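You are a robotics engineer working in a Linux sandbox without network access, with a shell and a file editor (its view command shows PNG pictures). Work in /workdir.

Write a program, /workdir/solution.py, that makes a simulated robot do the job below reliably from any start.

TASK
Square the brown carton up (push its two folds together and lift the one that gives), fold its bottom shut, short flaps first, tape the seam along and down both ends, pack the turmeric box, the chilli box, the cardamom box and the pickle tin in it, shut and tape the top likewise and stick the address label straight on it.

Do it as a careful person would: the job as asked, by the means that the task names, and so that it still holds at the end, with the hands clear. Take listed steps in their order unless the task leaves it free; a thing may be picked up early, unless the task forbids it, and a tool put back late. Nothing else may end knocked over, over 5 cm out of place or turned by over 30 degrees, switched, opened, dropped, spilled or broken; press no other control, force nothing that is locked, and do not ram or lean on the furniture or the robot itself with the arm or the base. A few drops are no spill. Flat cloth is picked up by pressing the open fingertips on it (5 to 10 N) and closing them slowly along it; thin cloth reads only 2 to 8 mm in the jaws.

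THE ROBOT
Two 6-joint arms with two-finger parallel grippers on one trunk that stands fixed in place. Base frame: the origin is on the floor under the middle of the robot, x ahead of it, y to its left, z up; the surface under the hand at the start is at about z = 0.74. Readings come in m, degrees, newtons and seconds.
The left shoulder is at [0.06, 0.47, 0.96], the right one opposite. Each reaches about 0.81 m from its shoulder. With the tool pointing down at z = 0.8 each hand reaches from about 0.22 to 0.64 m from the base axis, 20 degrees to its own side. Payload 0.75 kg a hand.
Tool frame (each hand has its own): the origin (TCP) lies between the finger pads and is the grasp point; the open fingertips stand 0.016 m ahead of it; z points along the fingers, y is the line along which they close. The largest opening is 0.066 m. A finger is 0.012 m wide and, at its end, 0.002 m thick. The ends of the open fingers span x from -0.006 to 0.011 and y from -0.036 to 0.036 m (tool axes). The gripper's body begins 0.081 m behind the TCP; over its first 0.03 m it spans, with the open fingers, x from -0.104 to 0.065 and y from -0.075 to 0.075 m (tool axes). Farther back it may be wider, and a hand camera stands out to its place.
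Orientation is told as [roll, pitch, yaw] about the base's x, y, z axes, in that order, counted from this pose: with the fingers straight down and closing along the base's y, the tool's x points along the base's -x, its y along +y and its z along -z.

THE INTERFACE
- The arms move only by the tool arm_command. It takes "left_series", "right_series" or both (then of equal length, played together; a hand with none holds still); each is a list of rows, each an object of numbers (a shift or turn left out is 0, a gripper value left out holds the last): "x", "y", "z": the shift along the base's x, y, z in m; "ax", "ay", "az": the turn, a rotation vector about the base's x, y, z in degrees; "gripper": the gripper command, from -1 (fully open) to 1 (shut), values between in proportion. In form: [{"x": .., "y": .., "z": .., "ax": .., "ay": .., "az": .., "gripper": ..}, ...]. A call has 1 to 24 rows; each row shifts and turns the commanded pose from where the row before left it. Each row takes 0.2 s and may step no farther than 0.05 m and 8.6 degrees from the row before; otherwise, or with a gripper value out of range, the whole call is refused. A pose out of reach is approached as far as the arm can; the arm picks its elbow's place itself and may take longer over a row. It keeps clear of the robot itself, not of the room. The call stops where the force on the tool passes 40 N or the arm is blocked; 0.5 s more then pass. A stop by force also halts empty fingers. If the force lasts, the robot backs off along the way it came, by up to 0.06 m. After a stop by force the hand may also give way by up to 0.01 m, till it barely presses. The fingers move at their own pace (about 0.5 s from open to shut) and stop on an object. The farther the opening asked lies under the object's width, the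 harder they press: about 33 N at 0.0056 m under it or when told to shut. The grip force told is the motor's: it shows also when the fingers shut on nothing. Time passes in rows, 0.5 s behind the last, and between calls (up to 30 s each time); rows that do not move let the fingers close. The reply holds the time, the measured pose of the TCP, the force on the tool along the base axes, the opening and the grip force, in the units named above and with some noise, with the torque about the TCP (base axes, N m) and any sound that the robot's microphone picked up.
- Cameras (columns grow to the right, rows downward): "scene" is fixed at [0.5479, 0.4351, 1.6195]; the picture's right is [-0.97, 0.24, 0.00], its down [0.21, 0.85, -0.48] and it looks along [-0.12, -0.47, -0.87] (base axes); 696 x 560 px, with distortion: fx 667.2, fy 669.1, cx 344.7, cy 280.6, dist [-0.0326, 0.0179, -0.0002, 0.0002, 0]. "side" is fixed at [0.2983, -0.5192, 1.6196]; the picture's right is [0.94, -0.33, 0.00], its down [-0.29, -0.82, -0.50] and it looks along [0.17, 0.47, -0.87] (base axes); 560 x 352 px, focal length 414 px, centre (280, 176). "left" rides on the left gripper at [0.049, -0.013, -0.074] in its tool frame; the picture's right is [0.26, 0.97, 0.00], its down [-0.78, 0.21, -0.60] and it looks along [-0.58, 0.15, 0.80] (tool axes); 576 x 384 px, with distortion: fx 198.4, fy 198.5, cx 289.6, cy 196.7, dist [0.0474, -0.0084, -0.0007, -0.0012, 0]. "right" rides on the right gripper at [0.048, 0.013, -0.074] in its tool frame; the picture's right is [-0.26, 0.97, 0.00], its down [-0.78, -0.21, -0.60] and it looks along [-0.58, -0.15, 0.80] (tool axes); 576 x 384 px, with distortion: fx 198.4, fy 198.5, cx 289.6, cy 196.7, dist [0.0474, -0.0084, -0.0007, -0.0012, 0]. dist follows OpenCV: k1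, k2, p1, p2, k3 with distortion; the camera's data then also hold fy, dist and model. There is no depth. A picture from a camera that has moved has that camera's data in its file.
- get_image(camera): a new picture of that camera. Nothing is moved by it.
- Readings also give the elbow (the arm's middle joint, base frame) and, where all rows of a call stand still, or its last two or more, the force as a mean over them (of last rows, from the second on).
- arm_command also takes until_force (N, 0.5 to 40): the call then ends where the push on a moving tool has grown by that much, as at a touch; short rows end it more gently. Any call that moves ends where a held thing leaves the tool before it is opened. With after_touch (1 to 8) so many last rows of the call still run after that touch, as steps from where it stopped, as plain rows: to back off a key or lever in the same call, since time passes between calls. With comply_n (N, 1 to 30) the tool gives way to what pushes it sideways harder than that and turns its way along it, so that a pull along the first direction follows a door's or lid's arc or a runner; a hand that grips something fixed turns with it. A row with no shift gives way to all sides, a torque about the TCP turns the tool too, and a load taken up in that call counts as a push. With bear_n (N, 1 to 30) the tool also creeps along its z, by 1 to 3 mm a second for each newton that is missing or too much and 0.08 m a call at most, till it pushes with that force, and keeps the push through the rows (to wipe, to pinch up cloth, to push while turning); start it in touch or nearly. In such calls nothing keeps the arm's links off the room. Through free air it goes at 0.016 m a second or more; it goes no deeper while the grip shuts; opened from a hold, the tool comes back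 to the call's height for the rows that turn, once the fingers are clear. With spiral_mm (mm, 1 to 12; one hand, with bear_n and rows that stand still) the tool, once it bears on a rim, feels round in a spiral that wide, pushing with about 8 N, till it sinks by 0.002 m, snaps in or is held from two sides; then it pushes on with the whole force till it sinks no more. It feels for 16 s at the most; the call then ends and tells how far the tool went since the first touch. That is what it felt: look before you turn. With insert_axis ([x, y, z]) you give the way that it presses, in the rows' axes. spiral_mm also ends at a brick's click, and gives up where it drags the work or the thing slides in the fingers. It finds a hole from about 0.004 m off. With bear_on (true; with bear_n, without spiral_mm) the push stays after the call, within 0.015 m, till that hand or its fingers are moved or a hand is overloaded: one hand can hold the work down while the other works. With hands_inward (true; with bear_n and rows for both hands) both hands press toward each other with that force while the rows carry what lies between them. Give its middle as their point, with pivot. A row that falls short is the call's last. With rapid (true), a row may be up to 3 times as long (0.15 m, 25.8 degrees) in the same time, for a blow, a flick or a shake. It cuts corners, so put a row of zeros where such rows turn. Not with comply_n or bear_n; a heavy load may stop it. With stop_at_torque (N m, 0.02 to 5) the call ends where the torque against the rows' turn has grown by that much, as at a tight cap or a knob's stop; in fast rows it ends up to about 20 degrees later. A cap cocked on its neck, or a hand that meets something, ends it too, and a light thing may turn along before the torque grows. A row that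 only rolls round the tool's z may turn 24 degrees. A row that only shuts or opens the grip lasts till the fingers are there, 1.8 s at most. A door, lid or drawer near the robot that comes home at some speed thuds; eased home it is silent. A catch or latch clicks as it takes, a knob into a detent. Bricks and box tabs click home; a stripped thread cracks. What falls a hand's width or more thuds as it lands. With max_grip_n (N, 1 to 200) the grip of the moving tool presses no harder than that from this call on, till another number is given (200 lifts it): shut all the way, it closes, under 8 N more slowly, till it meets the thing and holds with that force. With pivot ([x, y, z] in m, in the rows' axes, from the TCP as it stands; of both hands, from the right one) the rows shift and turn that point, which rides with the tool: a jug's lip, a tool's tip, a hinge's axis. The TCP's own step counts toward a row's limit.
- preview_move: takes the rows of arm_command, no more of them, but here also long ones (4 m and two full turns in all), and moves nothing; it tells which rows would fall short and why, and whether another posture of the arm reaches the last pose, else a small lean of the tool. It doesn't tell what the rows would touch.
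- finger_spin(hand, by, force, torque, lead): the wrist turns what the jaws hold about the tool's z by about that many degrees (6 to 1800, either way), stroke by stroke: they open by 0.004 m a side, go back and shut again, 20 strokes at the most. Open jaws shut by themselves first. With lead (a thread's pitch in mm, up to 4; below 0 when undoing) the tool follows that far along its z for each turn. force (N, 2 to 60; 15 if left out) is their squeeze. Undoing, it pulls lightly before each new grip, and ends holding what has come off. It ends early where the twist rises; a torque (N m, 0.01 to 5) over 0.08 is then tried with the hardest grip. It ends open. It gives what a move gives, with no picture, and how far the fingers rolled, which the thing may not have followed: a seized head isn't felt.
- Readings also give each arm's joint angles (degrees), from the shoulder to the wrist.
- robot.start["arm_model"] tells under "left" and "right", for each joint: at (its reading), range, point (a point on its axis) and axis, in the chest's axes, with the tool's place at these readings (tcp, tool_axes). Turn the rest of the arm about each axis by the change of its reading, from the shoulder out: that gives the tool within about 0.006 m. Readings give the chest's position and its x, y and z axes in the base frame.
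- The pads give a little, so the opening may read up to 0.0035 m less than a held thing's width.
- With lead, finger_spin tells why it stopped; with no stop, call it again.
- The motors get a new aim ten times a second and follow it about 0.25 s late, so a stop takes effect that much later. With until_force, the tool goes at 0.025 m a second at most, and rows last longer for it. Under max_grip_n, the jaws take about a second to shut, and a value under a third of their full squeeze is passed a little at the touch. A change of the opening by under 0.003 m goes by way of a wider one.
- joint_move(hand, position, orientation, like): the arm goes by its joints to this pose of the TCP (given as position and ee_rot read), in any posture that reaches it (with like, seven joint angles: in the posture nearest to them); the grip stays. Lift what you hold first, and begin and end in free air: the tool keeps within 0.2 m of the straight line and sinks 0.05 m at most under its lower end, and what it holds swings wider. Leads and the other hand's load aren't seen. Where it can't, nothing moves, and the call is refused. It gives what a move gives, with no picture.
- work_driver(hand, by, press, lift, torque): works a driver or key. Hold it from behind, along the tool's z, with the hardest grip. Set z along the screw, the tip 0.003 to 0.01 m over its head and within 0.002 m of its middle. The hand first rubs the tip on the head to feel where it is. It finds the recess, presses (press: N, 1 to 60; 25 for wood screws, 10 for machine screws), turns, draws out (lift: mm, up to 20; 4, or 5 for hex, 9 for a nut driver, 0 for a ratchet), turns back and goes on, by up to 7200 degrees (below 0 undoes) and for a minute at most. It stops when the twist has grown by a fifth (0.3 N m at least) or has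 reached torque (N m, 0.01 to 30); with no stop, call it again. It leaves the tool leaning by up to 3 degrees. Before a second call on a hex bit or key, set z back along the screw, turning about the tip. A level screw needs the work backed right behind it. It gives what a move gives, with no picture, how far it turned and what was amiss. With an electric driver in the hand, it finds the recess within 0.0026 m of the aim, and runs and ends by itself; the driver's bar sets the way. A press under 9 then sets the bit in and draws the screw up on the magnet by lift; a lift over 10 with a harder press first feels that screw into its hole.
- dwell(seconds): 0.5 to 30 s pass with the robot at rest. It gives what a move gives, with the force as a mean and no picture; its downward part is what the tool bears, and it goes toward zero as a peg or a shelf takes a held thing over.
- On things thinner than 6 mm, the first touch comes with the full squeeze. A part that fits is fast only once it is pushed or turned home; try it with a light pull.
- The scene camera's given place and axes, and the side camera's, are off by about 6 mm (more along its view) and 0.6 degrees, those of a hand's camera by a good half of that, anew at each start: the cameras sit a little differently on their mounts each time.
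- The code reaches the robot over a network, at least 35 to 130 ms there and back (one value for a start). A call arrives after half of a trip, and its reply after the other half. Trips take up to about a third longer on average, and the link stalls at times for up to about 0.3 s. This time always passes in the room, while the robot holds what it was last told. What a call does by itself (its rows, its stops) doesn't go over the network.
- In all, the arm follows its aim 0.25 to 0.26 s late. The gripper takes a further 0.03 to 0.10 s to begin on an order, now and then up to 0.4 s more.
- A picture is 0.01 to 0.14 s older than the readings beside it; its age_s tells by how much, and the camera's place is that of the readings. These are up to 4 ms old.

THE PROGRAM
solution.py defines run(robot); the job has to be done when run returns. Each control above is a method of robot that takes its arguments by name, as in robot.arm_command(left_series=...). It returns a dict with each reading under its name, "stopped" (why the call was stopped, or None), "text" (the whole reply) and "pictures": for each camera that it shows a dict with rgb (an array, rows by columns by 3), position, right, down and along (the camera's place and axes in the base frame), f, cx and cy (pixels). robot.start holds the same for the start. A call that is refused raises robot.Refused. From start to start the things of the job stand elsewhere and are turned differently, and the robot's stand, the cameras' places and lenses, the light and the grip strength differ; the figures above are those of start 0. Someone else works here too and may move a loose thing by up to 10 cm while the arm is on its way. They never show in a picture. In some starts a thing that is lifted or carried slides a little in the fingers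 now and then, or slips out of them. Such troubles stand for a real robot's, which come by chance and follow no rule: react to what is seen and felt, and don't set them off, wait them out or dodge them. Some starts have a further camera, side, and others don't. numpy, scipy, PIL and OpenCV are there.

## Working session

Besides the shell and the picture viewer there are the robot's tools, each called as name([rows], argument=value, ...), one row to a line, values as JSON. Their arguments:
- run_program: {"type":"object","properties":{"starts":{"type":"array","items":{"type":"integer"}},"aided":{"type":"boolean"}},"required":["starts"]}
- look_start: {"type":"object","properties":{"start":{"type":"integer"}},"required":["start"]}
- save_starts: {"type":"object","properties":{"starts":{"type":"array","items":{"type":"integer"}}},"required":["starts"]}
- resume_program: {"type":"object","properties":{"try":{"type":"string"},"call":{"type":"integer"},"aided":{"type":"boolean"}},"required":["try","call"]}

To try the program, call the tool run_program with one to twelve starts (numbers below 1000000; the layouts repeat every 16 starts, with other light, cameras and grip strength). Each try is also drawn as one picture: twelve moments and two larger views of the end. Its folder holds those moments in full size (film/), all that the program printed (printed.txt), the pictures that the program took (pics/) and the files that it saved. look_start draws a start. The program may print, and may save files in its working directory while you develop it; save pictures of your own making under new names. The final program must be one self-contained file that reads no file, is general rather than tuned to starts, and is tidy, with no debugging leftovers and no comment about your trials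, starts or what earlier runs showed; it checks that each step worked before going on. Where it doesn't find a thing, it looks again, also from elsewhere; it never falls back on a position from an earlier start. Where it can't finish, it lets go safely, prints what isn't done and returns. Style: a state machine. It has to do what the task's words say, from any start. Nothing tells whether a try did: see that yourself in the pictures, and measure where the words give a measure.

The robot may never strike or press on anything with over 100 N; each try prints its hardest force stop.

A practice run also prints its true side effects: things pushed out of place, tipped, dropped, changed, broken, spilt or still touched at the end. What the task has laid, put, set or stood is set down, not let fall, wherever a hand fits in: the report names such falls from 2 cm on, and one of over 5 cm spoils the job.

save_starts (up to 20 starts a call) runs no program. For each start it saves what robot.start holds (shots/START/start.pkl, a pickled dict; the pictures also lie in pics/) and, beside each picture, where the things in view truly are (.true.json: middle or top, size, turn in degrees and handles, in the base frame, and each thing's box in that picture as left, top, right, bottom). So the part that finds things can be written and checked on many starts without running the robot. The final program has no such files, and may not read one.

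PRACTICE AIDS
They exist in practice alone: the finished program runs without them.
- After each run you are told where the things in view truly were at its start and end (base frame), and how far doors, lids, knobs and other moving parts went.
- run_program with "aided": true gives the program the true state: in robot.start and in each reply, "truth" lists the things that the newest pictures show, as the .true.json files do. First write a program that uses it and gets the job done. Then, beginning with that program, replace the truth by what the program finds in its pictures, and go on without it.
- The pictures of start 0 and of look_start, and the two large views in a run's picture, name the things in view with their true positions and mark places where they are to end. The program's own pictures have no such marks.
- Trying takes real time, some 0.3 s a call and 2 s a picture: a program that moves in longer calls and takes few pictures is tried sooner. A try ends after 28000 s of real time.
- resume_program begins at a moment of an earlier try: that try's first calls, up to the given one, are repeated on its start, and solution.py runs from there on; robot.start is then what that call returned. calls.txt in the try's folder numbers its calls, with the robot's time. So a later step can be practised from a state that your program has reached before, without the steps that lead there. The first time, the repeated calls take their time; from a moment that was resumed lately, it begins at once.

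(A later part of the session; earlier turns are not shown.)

```bash
cd /workdir && wc -l src/*.py
```

```text
   143 src/10_geometry.py
   408 src/20_arms.py
   304 src/30_things.py
   306 src/40_sight.py
   142 src/50_bench.py
   758 src/60_job.py
   209 src/70_states.py
  2270 total
```

```bash
cd /workdir && cat src/70_states.py && cat src/30_things.py
```

```text
# ---------------------------------------------------------------- the states

class Job(GoodsWork, CartonWork, TapeWork, LabelWork):
    """The state machine: each state does one step, checks it and gives the next state."""
    STEPS = ("square the carton", "shut and tape the bottom", "pack the goods", "shut and tape the top",
             "stick the label on straight")

    def __init__(self, robot):
        super().__init__(robot)
        self.done = 0  # of the steps
        self.grip = self.gun_home = self.jaws = None
        self.tape_push, self.snapped = 6.5, False
        self.stuck = set()  # goods for which no other place was found

    def find_things(self):
        self.survey()
        return self.make_room

    def make_room(self):
        site, in_the_way = self.squaring_site()
        movable = [good for good in in_the_way if good.name not in self.stuck]
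        if movable:
            if not self.park(movable, self.goods_keep_out(site)):
                self.stuck.update(good.name for good in movable)
        elif site is not self.carton:
            self.body.rest(self.left)
            self.drag_flat(site)
        else:
            return self.square_up
        return self.make_room

    def square_up(self):
        corner = self.carton.corner
        if corner < 9:
            self.open_flat()
        else:
            self.reach_both(lambda arm: [[self.at_folds(self.carton.corner, 0.018, gap)[arm is self.right]
                                          for gap in (0.03, 0)]])
        self.bend_square(40 if corner < 9 else corner)
        return self.judge_opening

    def judge_opening(self):
        c = self.carton
        if c.corner < 9:
            self.things["carton"] = Flat(c.x, c.y, c.yaw, c.table)
            return self.make_room
        return self.stand if c.corner > 54 else self.square_up

    def stand(self):
        self.stand_up()
        return self.place_carton

    def place_carton(self):
        c, place = self.carton, self.work_place
        self.done = max(self.done, 1)
        square = c.upright or c.flaps[1] > 80 or abs(c.corner - 90.5) < 3
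        if square and norm(c.foot - place.foot) < 0.016 and abs(c.yaw - place.yaw) < 5:
            return self.shut
        self.shift_carton(place)
        return self.place_carton

    def shut(self):
        long_flaps = self.carton.flaps[2:]
        if long_flaps.max() < 20:
            self.fold_short_flaps()
        if long_flaps.min() < 45:
            self.fold_long_flaps()
        else:
            self.press_long_flaps()
        self.hold_long_flaps()
        return self.tape

    def tape(self):
        self.take_gun()
        self.see_gun_in_hand()
        droop = np.degrees(np.arcsin(self.jaws.axes[2, 0]))
        if abs(droop) > 16:
            print("The tape gun has turned in the jaws.")
            self.put_gun_back(droop)
            return self.tape
        self.snapped = self.draw_tape(self.tape_push)
        self.put_gun_back()
        return self.check_tape

    def fetch_gun(self):
        if self.things["gun"].roll % 180:
            self.tip_fallen_gun()
        else:
            self.pick_up_fallen_gun()
        return self.recover

    def check_tape(self):
        self.bring_back(self.work_place)
        gaps = self.tape_gaps()
        if gaps or self.snapped:
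            print("No tape on %s." % " and ".join(gaps) if gaps else "The tape is not in one piece.")
            self.tape_push = 8.5
            return self.place_carton
        self.done += 1
        return self.label if self.carton.upright else self.turn

    def turn(self):
        self.bring_back(self.work_place)
        self.turn_over()
        self.body.rest(self.left)
        return self.pack

    def pack(self):
        """The two large boxes go to the left end, the other two goods to the middle."""
        for good in self.goods:
            if good.fallen and self.carton.patch()[1].distance(good.foot + UP * 0.02) < 0:
                del self.things[good.name]
        goods, count = sorted(self.goods, key=lambda good: good.y), len(GOODS) - len(self.goods)
        if not goods:
            self.done = 3
            return self.place_carton
        if self.bring_back(self.packing_place):
            return self.pack
        due = [good for good in goods if good.size.max() > 0.08 and count < 2] or goods
        hold, along = (Hold(28, behind=0.015), 0.057) if count < 2 else (Hold(10), -0.012)
        turned = next(filter(None, (self.packing_grip(good, hold) for good in due)), None)
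        if turned:
            self.body.rest(self.left)
            if self.lift_good(self.right, turned, hold):
                self.put_inside(along, (-1) ** count)
        elif not self.hand_over(due, hold):
            keep_out = np.array([(self.carton.x - 0.03, 0.03, self.table.height, 0.05)]), due[0].boxes()
            if not self.park([good for good in goods if good is not due[0] and self.in_the_way(good, keep_out, 0.028)],
                             keep_out):
                raise Trouble("the %s cannot be taken" % due[0].name)
        return self.pack

    def label(self):
        if not self.left.held:
            self.bring_back(self.work_place)
            self.take_label()
        askew = self.stick_label(self.grip)
        if askew is not None and askew < 8:
            self.done = 5
        self.body.rest(self.right)
        return None

    def let_go(self, keep=()):
        """Put down what the hands hold, and take them clear."""
        body = self.body
        body.take(body.robot.dwell(seconds=0.5))
        for arm in self.arms if self.right.held else self.arms[::-1]:
            held = arm.held
            x, y, _ = arm.hand.place
            if isinstance(held, Good) and arm.width < 0.012:
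                self.things[held.name] = replace(held, x=x, y=y, fallen=True)
            elif isinstance(held, FallenGun) or isinstance(held, Gun) and arm.width < 0.012:
                self.things["gun"] = FallenGun(x, y, 0, held.table)
            elif isinstance(held, Gun):
                away = unit((arm.now.place - self.carton.foot) * vec(1, 1, 0)) * 0.03
                body.rest(self.left)
                body.retreat(arm, [arm.by(away), arm.by(away + UP * 0.1)], [arm.by(UP * 0.1)])
                self.put_gun_back()
            elif isinstance(held, Good):
                body.retreat(arm, [arm.by(UP * 0.2)], [arm.by(UP * 0.1)])
                self.put_down(arm, held)
            if held not in keep:
                arm.hold(None)
                arm.point = FINGERTIP
                body.move_one(arm, Goal(arm.goal.place, None, min(arm.width + 0.02, WIDE)), may_stop=True)
            if np.abs(arm.aim - body.REST).max() > 10:
                body.retreat(arm, [arm.back(0.07)], [arm.back(0.03)])
        body.rest(*self.arms)

    def recover(self):
        """Come clear, see how things stand, and go on from there."""
        self.let_go(keep=("label",))
        if not self.things:
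            return self.find_things
        lost, c = self.look_round(), self.carton
        if "carton" in lost:
            raise Trouble("the carton was not found")
        gun, home = self.things["gun"], self.gun_home
        if isinstance(gun, FallenGun) and "gun" not in lost:
            if gun.roll or norm(gun.foot - home.foot) > 0.03 or abs(wrap(gun.yaw - home.yaw)) > 12:
                return self.fetch_gun
            self.things["gun"] = Gun(gun.x, gun.y, wrap(gun.yaw), gun.table)
        if isinstance(c, Flat):
            return self.judge_opening
        if self.done == 2:
            return self.pack if c.upright else self.turn
        if self.done == 4:
            return self.label
        return self.check_tape if c.taped else self.place_carton


def run(robot):
    job, visits = Job(robot), Counter()
    state = job.find_things
    while state:
        visits[state, job.done] += 1
        if visits[state, job.done] > (20 if state in (job.make_room, job.pack) else 10):
            break
        try:
            state = state()
        except (Trouble, robot.Refused) as trouble:
            print("Trouble in %s: %s." % (state.__name__, trouble))
            state = job.recover
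    if state:
        try:
            job.let_go()
        except (Trouble, robot.Refused) as trouble:
            print("The hands are not clear: %s." % trouble)
    print("Not done: %s." % "; ".join(job.STEPS[job.done:]) if job.done < len(job.STEPS) else "The job is done.")
# ---------------------------------------------------------------- things

TABLE = 0.74
Table = namedtuple("Table", "height near left")  # with the x of its near edge and the y of its left one


@dataclass
class Thing:
    """Something on the table. Its `solids` are coloured shapes to know it by, the most telling one first."""
    x: float
    y: float
    yaw: float
    table: float

    YAWS = range(-48, 49, 12)  # to try in a search
    AREA = (0.24, 0.74), (-0.25, 0.55)  # to search in
    PERIOD = 180  # of its yaw
    spread = (0.02, 0.02, 15)  # of its values, from one look to the next

    @property
    def values(self):
        return vec(self.x, self.y, self.yaw)

    def with_values(self, values):
        return replace(self, x=values[0], y=values[1], yaw=values[2])

    @property
    def foot(self):
        return vec(self.x, self.y, self.table)

    def become(self, other):
        """Take on what was seen; gives how far that moves it."""
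        moved = norm(other.foot - self.foot) + abs(np.radians(other.yaw - self.yaw)) * self.patch()[1].half.max()
        vars(self).update(vars(other))
        return moved

    def forms(self):
        """What it may look like after a mishap."""
        return [self]

    def surroundings(self):
        """The area in which it may turn up after it has been seen."""
        return self.AREA

    def patch(self):
        """The colour and the rough shape to search for."""
        return self.solids()[0]

    def boxes(self):
        """What the arms have to keep clear of."""
        return [box for _, box in self.solids()]


class Flat(Thing):
    """The flat carton, from the middle of the fold that lies on the table; `yaw` points to its top flaps."""
    AREA = (0.24, 0.76), (-0.72, 0.3)
    LONG, SHORT, HALF_HEIGHT = 0.24, 0.17, 0.1365
    corner = 2.0  # how far its outer folds are open

    @property
    def along(self):
        return heading(self.yaw + 90)

    def at(self, along, ahead, up):
        return self.foot + UP * up + self.along * along + heading(self.yaw) * ahead

    def forms(self):
        place = self.x, self.y, wrap(self.yaw, 180), self.table
        return [Flat(*place), Carton(*place)] + [Tube(*place, corner) for corner in (15, 35, 55, 75, 90)]

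    def patch(self):
        overhang, half = self.SHORT * cos(self.corner), self.SHORT / 2 * sin(self.corner) + 0.004
        return "card", Box(self.at((self.LONG - overhang) / 2, 0, half), about_z(self.yaw),
                           vec(self.HALF_HEIGHT, (self.LONG + overhang) / 2, half))

    def solids(self):
        """Each wall, and the strip that its two flaps make."""
        side, ahead = self.SHORT * (UP * sin(self.corner) - self.along * cos(self.corner)), heading(self.yaw)
        folds = [self.at(0, 0, 0.004), self.at(self.LONG, 0, 0.004)]
        folds, found = folds + [fold + side for fold in folds[::-1]], []
        for start, end, half in zip(folds, folds[1:] + folds, (0.0515, 0.0475) * 2):
            axes = np.column_stack([ahead, unit(end - start), np.cross(ahead, unit(end - start))])
            wall = Box((start + end) / 2 - axes[:, 2] * 0.002, axes, vec(half, norm(end - start) / 2, Carton.BOARD / 2))
            found += [("card", wall), ("card", wall._replace(half=wall.half + vec(Carton.FLAP, -Carton.BOARD, 0)))]
        return found


@dataclass
class Tube(Flat):
    """The opened carton, lying on a long wall."""
    corner: float = 90.0

    spread = Thing.spread + (10,)

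    @property
    def values(self):
        return vec(self.x, self.y, self.yaw, self.corner)

    def with_values(self, values):
        return replace(super().with_values(values), corner=values[3])


@dataclass
class Carton(Thing):
    """The standing carton.

    `along` runs down the seam to the end on the robot's left, `across` to the
    far side; `rim` is the height of the upper short flaps' folds.
    """
    upright: bool = False  # on its shut bottom, not on its open top flaps
    turning: bool = False  # the hands have set about turning it over
    corner: float = 90.0  # the angle in the near left corner
    flaps: np.ndarray = field(default_factory=lambda: np.zeros(4))  # how far left, right, near and far are folded in

    LENGTH, WIDTH, DEPTH, FLAP, BOARD = 0.244, 0.174, 0.094, 0.085, 0.0035
    STEP = 0.004  # the long flaps fold this much beyond the short ones
    YAWS, AREA = range(-80, 100, 20), Flat.AREA
    # Where the flaps come to rest if they are let go at each stage of shutting.
    STAGES = (45, 55, 0, 0), (45, 90, 0, 0), (82, 90, 35, 0), (82, 90, 35, 35), (86, 90, 54, 54), (90, 90, 90, 90)

    @property
    def values(self):
        return vec(self.x, self.y, self.yaw, self.corner, *np.where(self.flaps < 10, 0, self.flaps))

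    @property
    def spread(self):
        return Thing.spread + (6, *np.where(self.flaps < 10, 1.5, 8))  # uncreased flaps stand straight

    def with_values(self, values):
        return replace(super().with_values(values), corner=values[3], flaps=np.array(values[4:]))

    @property
    def rim(self):
        return self.table + self.DEPTH + self.STEP + (self.BOARD / 2 if self.upright else self.FLAP)

    @property
    def along(self):
        return heading(self.yaw + 90)

    @property
    def across(self):
        return heading(self.yaw)

    def at(self, along, across, up):
        return vec(self.x, self.y, self.rim + up) + self.along * along + heading(self.yaw + self.corner - 90) * across

    @property
    def taped(self):
        """Whether the long flaps lie flat, as they do by themselves only under tape."""
        return self.flaps[2:].max() > 78

    def forms(self):
        if not self.upright and self.flaps.max() < 20:
            return [self] + Flat(self.x, self.y, 0, self.table).forms()
        turned = [replace(self, upright=True, turning=False, flaps=np.zeros(4))] if self.turning else []
        return [self] + turned + [replace(self, flaps=vec(*flaps)) for flaps in self.STAGES]

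    def patch(self):
        half = (self.rim - self.table) / 2
        return "card", Box(self.foot + UP * half, about_z(self.yaw), vec(self.WIDTH / 2, self.LENGTH / 2, half))

    def solids(self):
        """The floor, the four walls, down to the table, and the four upper flaps."""
        walls, flaps = [Box(self.foot + UP * self.BOARD, about_z(self.yaw), vec(0.085, 0.118, self.BOARD / 2))], []
        ends = heading(self.yaw + self.corner)
        for middle, outwards, width, angle in zip(
                (self.at(self.LENGTH / 2, 0, 0), self.at(-self.LENGTH / 2, 0, 0),
                 self.at(0, -self.WIDTH / 2, self.STEP), self.at(0, self.WIDTH / 2, self.STEP)),
                (ends, -ends, -self.across, self.across), (self.WIDTH, self.WIDTH, self.LENGTH, self.LENGTH),
                self.flaps):
            axes, height = about_z(bearing(outwards)), middle[2] - self.table
            walls.append(Box(middle - UP * height / 2, axes, vec(self.BOARD, width, height) / 2))
            axes = axes @ about_y(-angle)
            flaps.append(Box(middle + axes[:, 2] * self.FLAP / 2, axes,
                             vec(self.BOARD, width - 3 * self.BOARD, self.FLAP) / 2))
        return [("card", panel) for panel in walls + flaps]


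class Gun(Thing):
    """The tape gun, from its handle. Its axes run to the nose, to the roll's side, and along the roller."""
    YAWS, AREA, PERIOD = range(-45, 61, 15), ((0.3, 0.85), (-0.85, -0.25)), 360
    ROLLER, GRIP, WEIGHT = vec(0.2355, -0.0325, 0), vec(0.048, 0, -0.007), 4.0
    PARTS = (("red", (0.132, 0.0263, 0.025), (0.0373, 0.0373, 0.001), 24),
             ("red", (0.0076, 0, 0), (0.0647, 0.0098, 0.0147), 4),
             ("tape", (0.132, 0.0263, 0), (0.0528, 0.0528, 0.0248), 24),
             ("tape", ROLLER, (0.012, 0.012, 0.0248), 12))
    BALLS = np.array([(-0.05, 0, 0, 0.025), (0, 0, 0, 0.025), (0.132, 0.0275, 0, 0.056), (0.225, -0.025, 0, 0.028)])

    @property
    def frame(self):
        return Frame(self.foot + UP * 0.029, about_z(self.yaw))

    @classmethod
    def in_jaws(cls, values):
        """Its frame in tool axes, where it has slid and turned by these values since it was gripped."""
        axes = turn(values[3:]) @ np.diag([1.0, -1, -1])
        return Frame(values[:3] - axes @ cls.GRIP, axes)

    def solids(self, frame=None):
        frame = frame or self.frame
        return [(kind, Box(frame.at(middle), frame.axes, vec(*half), sides)) for kind, middle, half, sides in self.PARTS]

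    def boxes(self):
        nose = Box(self.frame.at((0.17, -0.012, 0)), self.frame.axes, vec(0.08, 0.033, 0.029))
        return [box for _, box in self.solids()[-3:-1]] + [nose]


@dataclass
class FallenGun(Gun):
    """The tape gun after it has slipped from the jaws."""
    roll: int = 0  # about its handle

    YAWS, AREA = range(0, 360, 15), ((0.2, 0.9), (-0.95, -0.2))
    LIES = {0: (0.029, 0), 180: (0.021, 4), -90: (0.032, 21), 90: (0.017, 7)}  # the handle's height and slope at each roll

    @property
    def frame(self):
        height, slope = self.LIES[self.roll]
        return Frame(self.foot + UP * height, about_z(self.yaw) @ about_y(-slope) @ turn(AHEAD * self.roll))

    def forms(self):
        return [replace(self, roll=roll) for roll in self.LIES]

    def patch(self):
        kind, handle = self.solids()[-3]
        return kind, handle._replace(axes=about_z(self.yaw))

    def solids(self, frame=None):
        """Its hub counts only where it faces up."""
        return super().solids(frame)[bool(self.roll):]


GOODS = {"turmeric box": ("yellow", (0.09, 0.05, 0.034)), "chilli box": ("red", (0.09, 0.05, 0.034)),
         "cardamom box": ("green", (0.075, 0.045, 0.03)), "pickle tin": ("tin", (0.056, 0.056, 0.042))}

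# How a good is gripped: tilted along it, tilted across it, rolled about the fingers, and how far behind its middle.
Hold = namedtuple("Hold", "tilt aside roll behind", defaults=(0, 0, 0.0))


@dataclass
class Good(Thing):
    """A thing to be packed; the jaws take it across its second size."""
    name: str
    lie: tuple = (0, 1, 2)  # which of its sizes run along it, across it and up
    fallen: bool = False  # from the jaws

    YAWS, ROUNDING = range(0, 180, 15), 0.00045
    LIES = (0, 1, 2), (0, 2, 1), (1, 2, 0)

    @property
    def size(self):
        return np.take(GOODS[self.name][1], self.lie)

    @property
    def round(self):
        return self.size[0] == self.size[1]

    @property
    def grip_height(self):
        return max(0.025, self.size[2] - 0.025)

    def forms(self):
        return [replace(self, lie=lie) for lie in self.LIES] if self.fallen else [self]

    def surroundings(self):
        reach = 0.3 if self.fallen else 0.17
        return [(middle - reach, middle + reach) for middle in (self.x, self.y)]

    def solids(self):
        kind, size = GOODS[self.name]
        axes = about_z(0 if self.round else self.yaw) @ np.eye(3)[list(self.lie)]
        return [(kind, Box(self.foot + UP * self.size[2] / 2, axes, vec(*size) / 2 - self.ROUNDING,
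                           24 if kind == "tin" else 4))]

    def balls(self):
        middle = self.foot + UP * self.size[2] / 2
        reach = heading(self.yaw) * (self.size[0] - self.size[1] * 0.9) / 2
        return np.array([(*(middle + reach * k), self.size[1] * 0.55) for k in (-1, 0, 1)])

    def turns(self):
        """The same good under each yaw that it looks the same in."""
        return [replace(self, yaw=self.yaw + a) for a in range(0, 360, 30 if self.round else 180)]

    def grasp(self, hold, lift=0.0, opening=None):
        towards = heading(self.yaw)
        axes = turn(towards * hold.aside) @ leaning(towards, hold.tilt) @ about_z(hold.roll)
        tcp = self.foot + UP * (self.grip_height + lift) - towards * hold.behind
        return Goal(tcp + axes @ FINGERTIP, axes, opening)


class Feeder(Thing):
    """The label feeder, from the label's middle; `yaw` points away from the label's free end."""
    LABEL, HEIGHT = vec(0.115, 0.077, 0.0002), 0.0755
    AREA = (0.4, 0.82), (-0.25, 0.55)

    def solids(self):
        return [("paper", Box(self.foot + UP * self.HEIGHT, about_z(self.yaw), self.LABEL / 2))]

    def boxes(self):
        axes = about_z(self.yaw)
        return [Box(self.foot + axes @ vec(ahead, 0, self.HEIGHT / 2), axes, vec(*size, self.HEIGHT) / 2)
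                for ahead, size in ((0, self.LABEL[:2]), (0.026, (0.118, 0.12)))]
```

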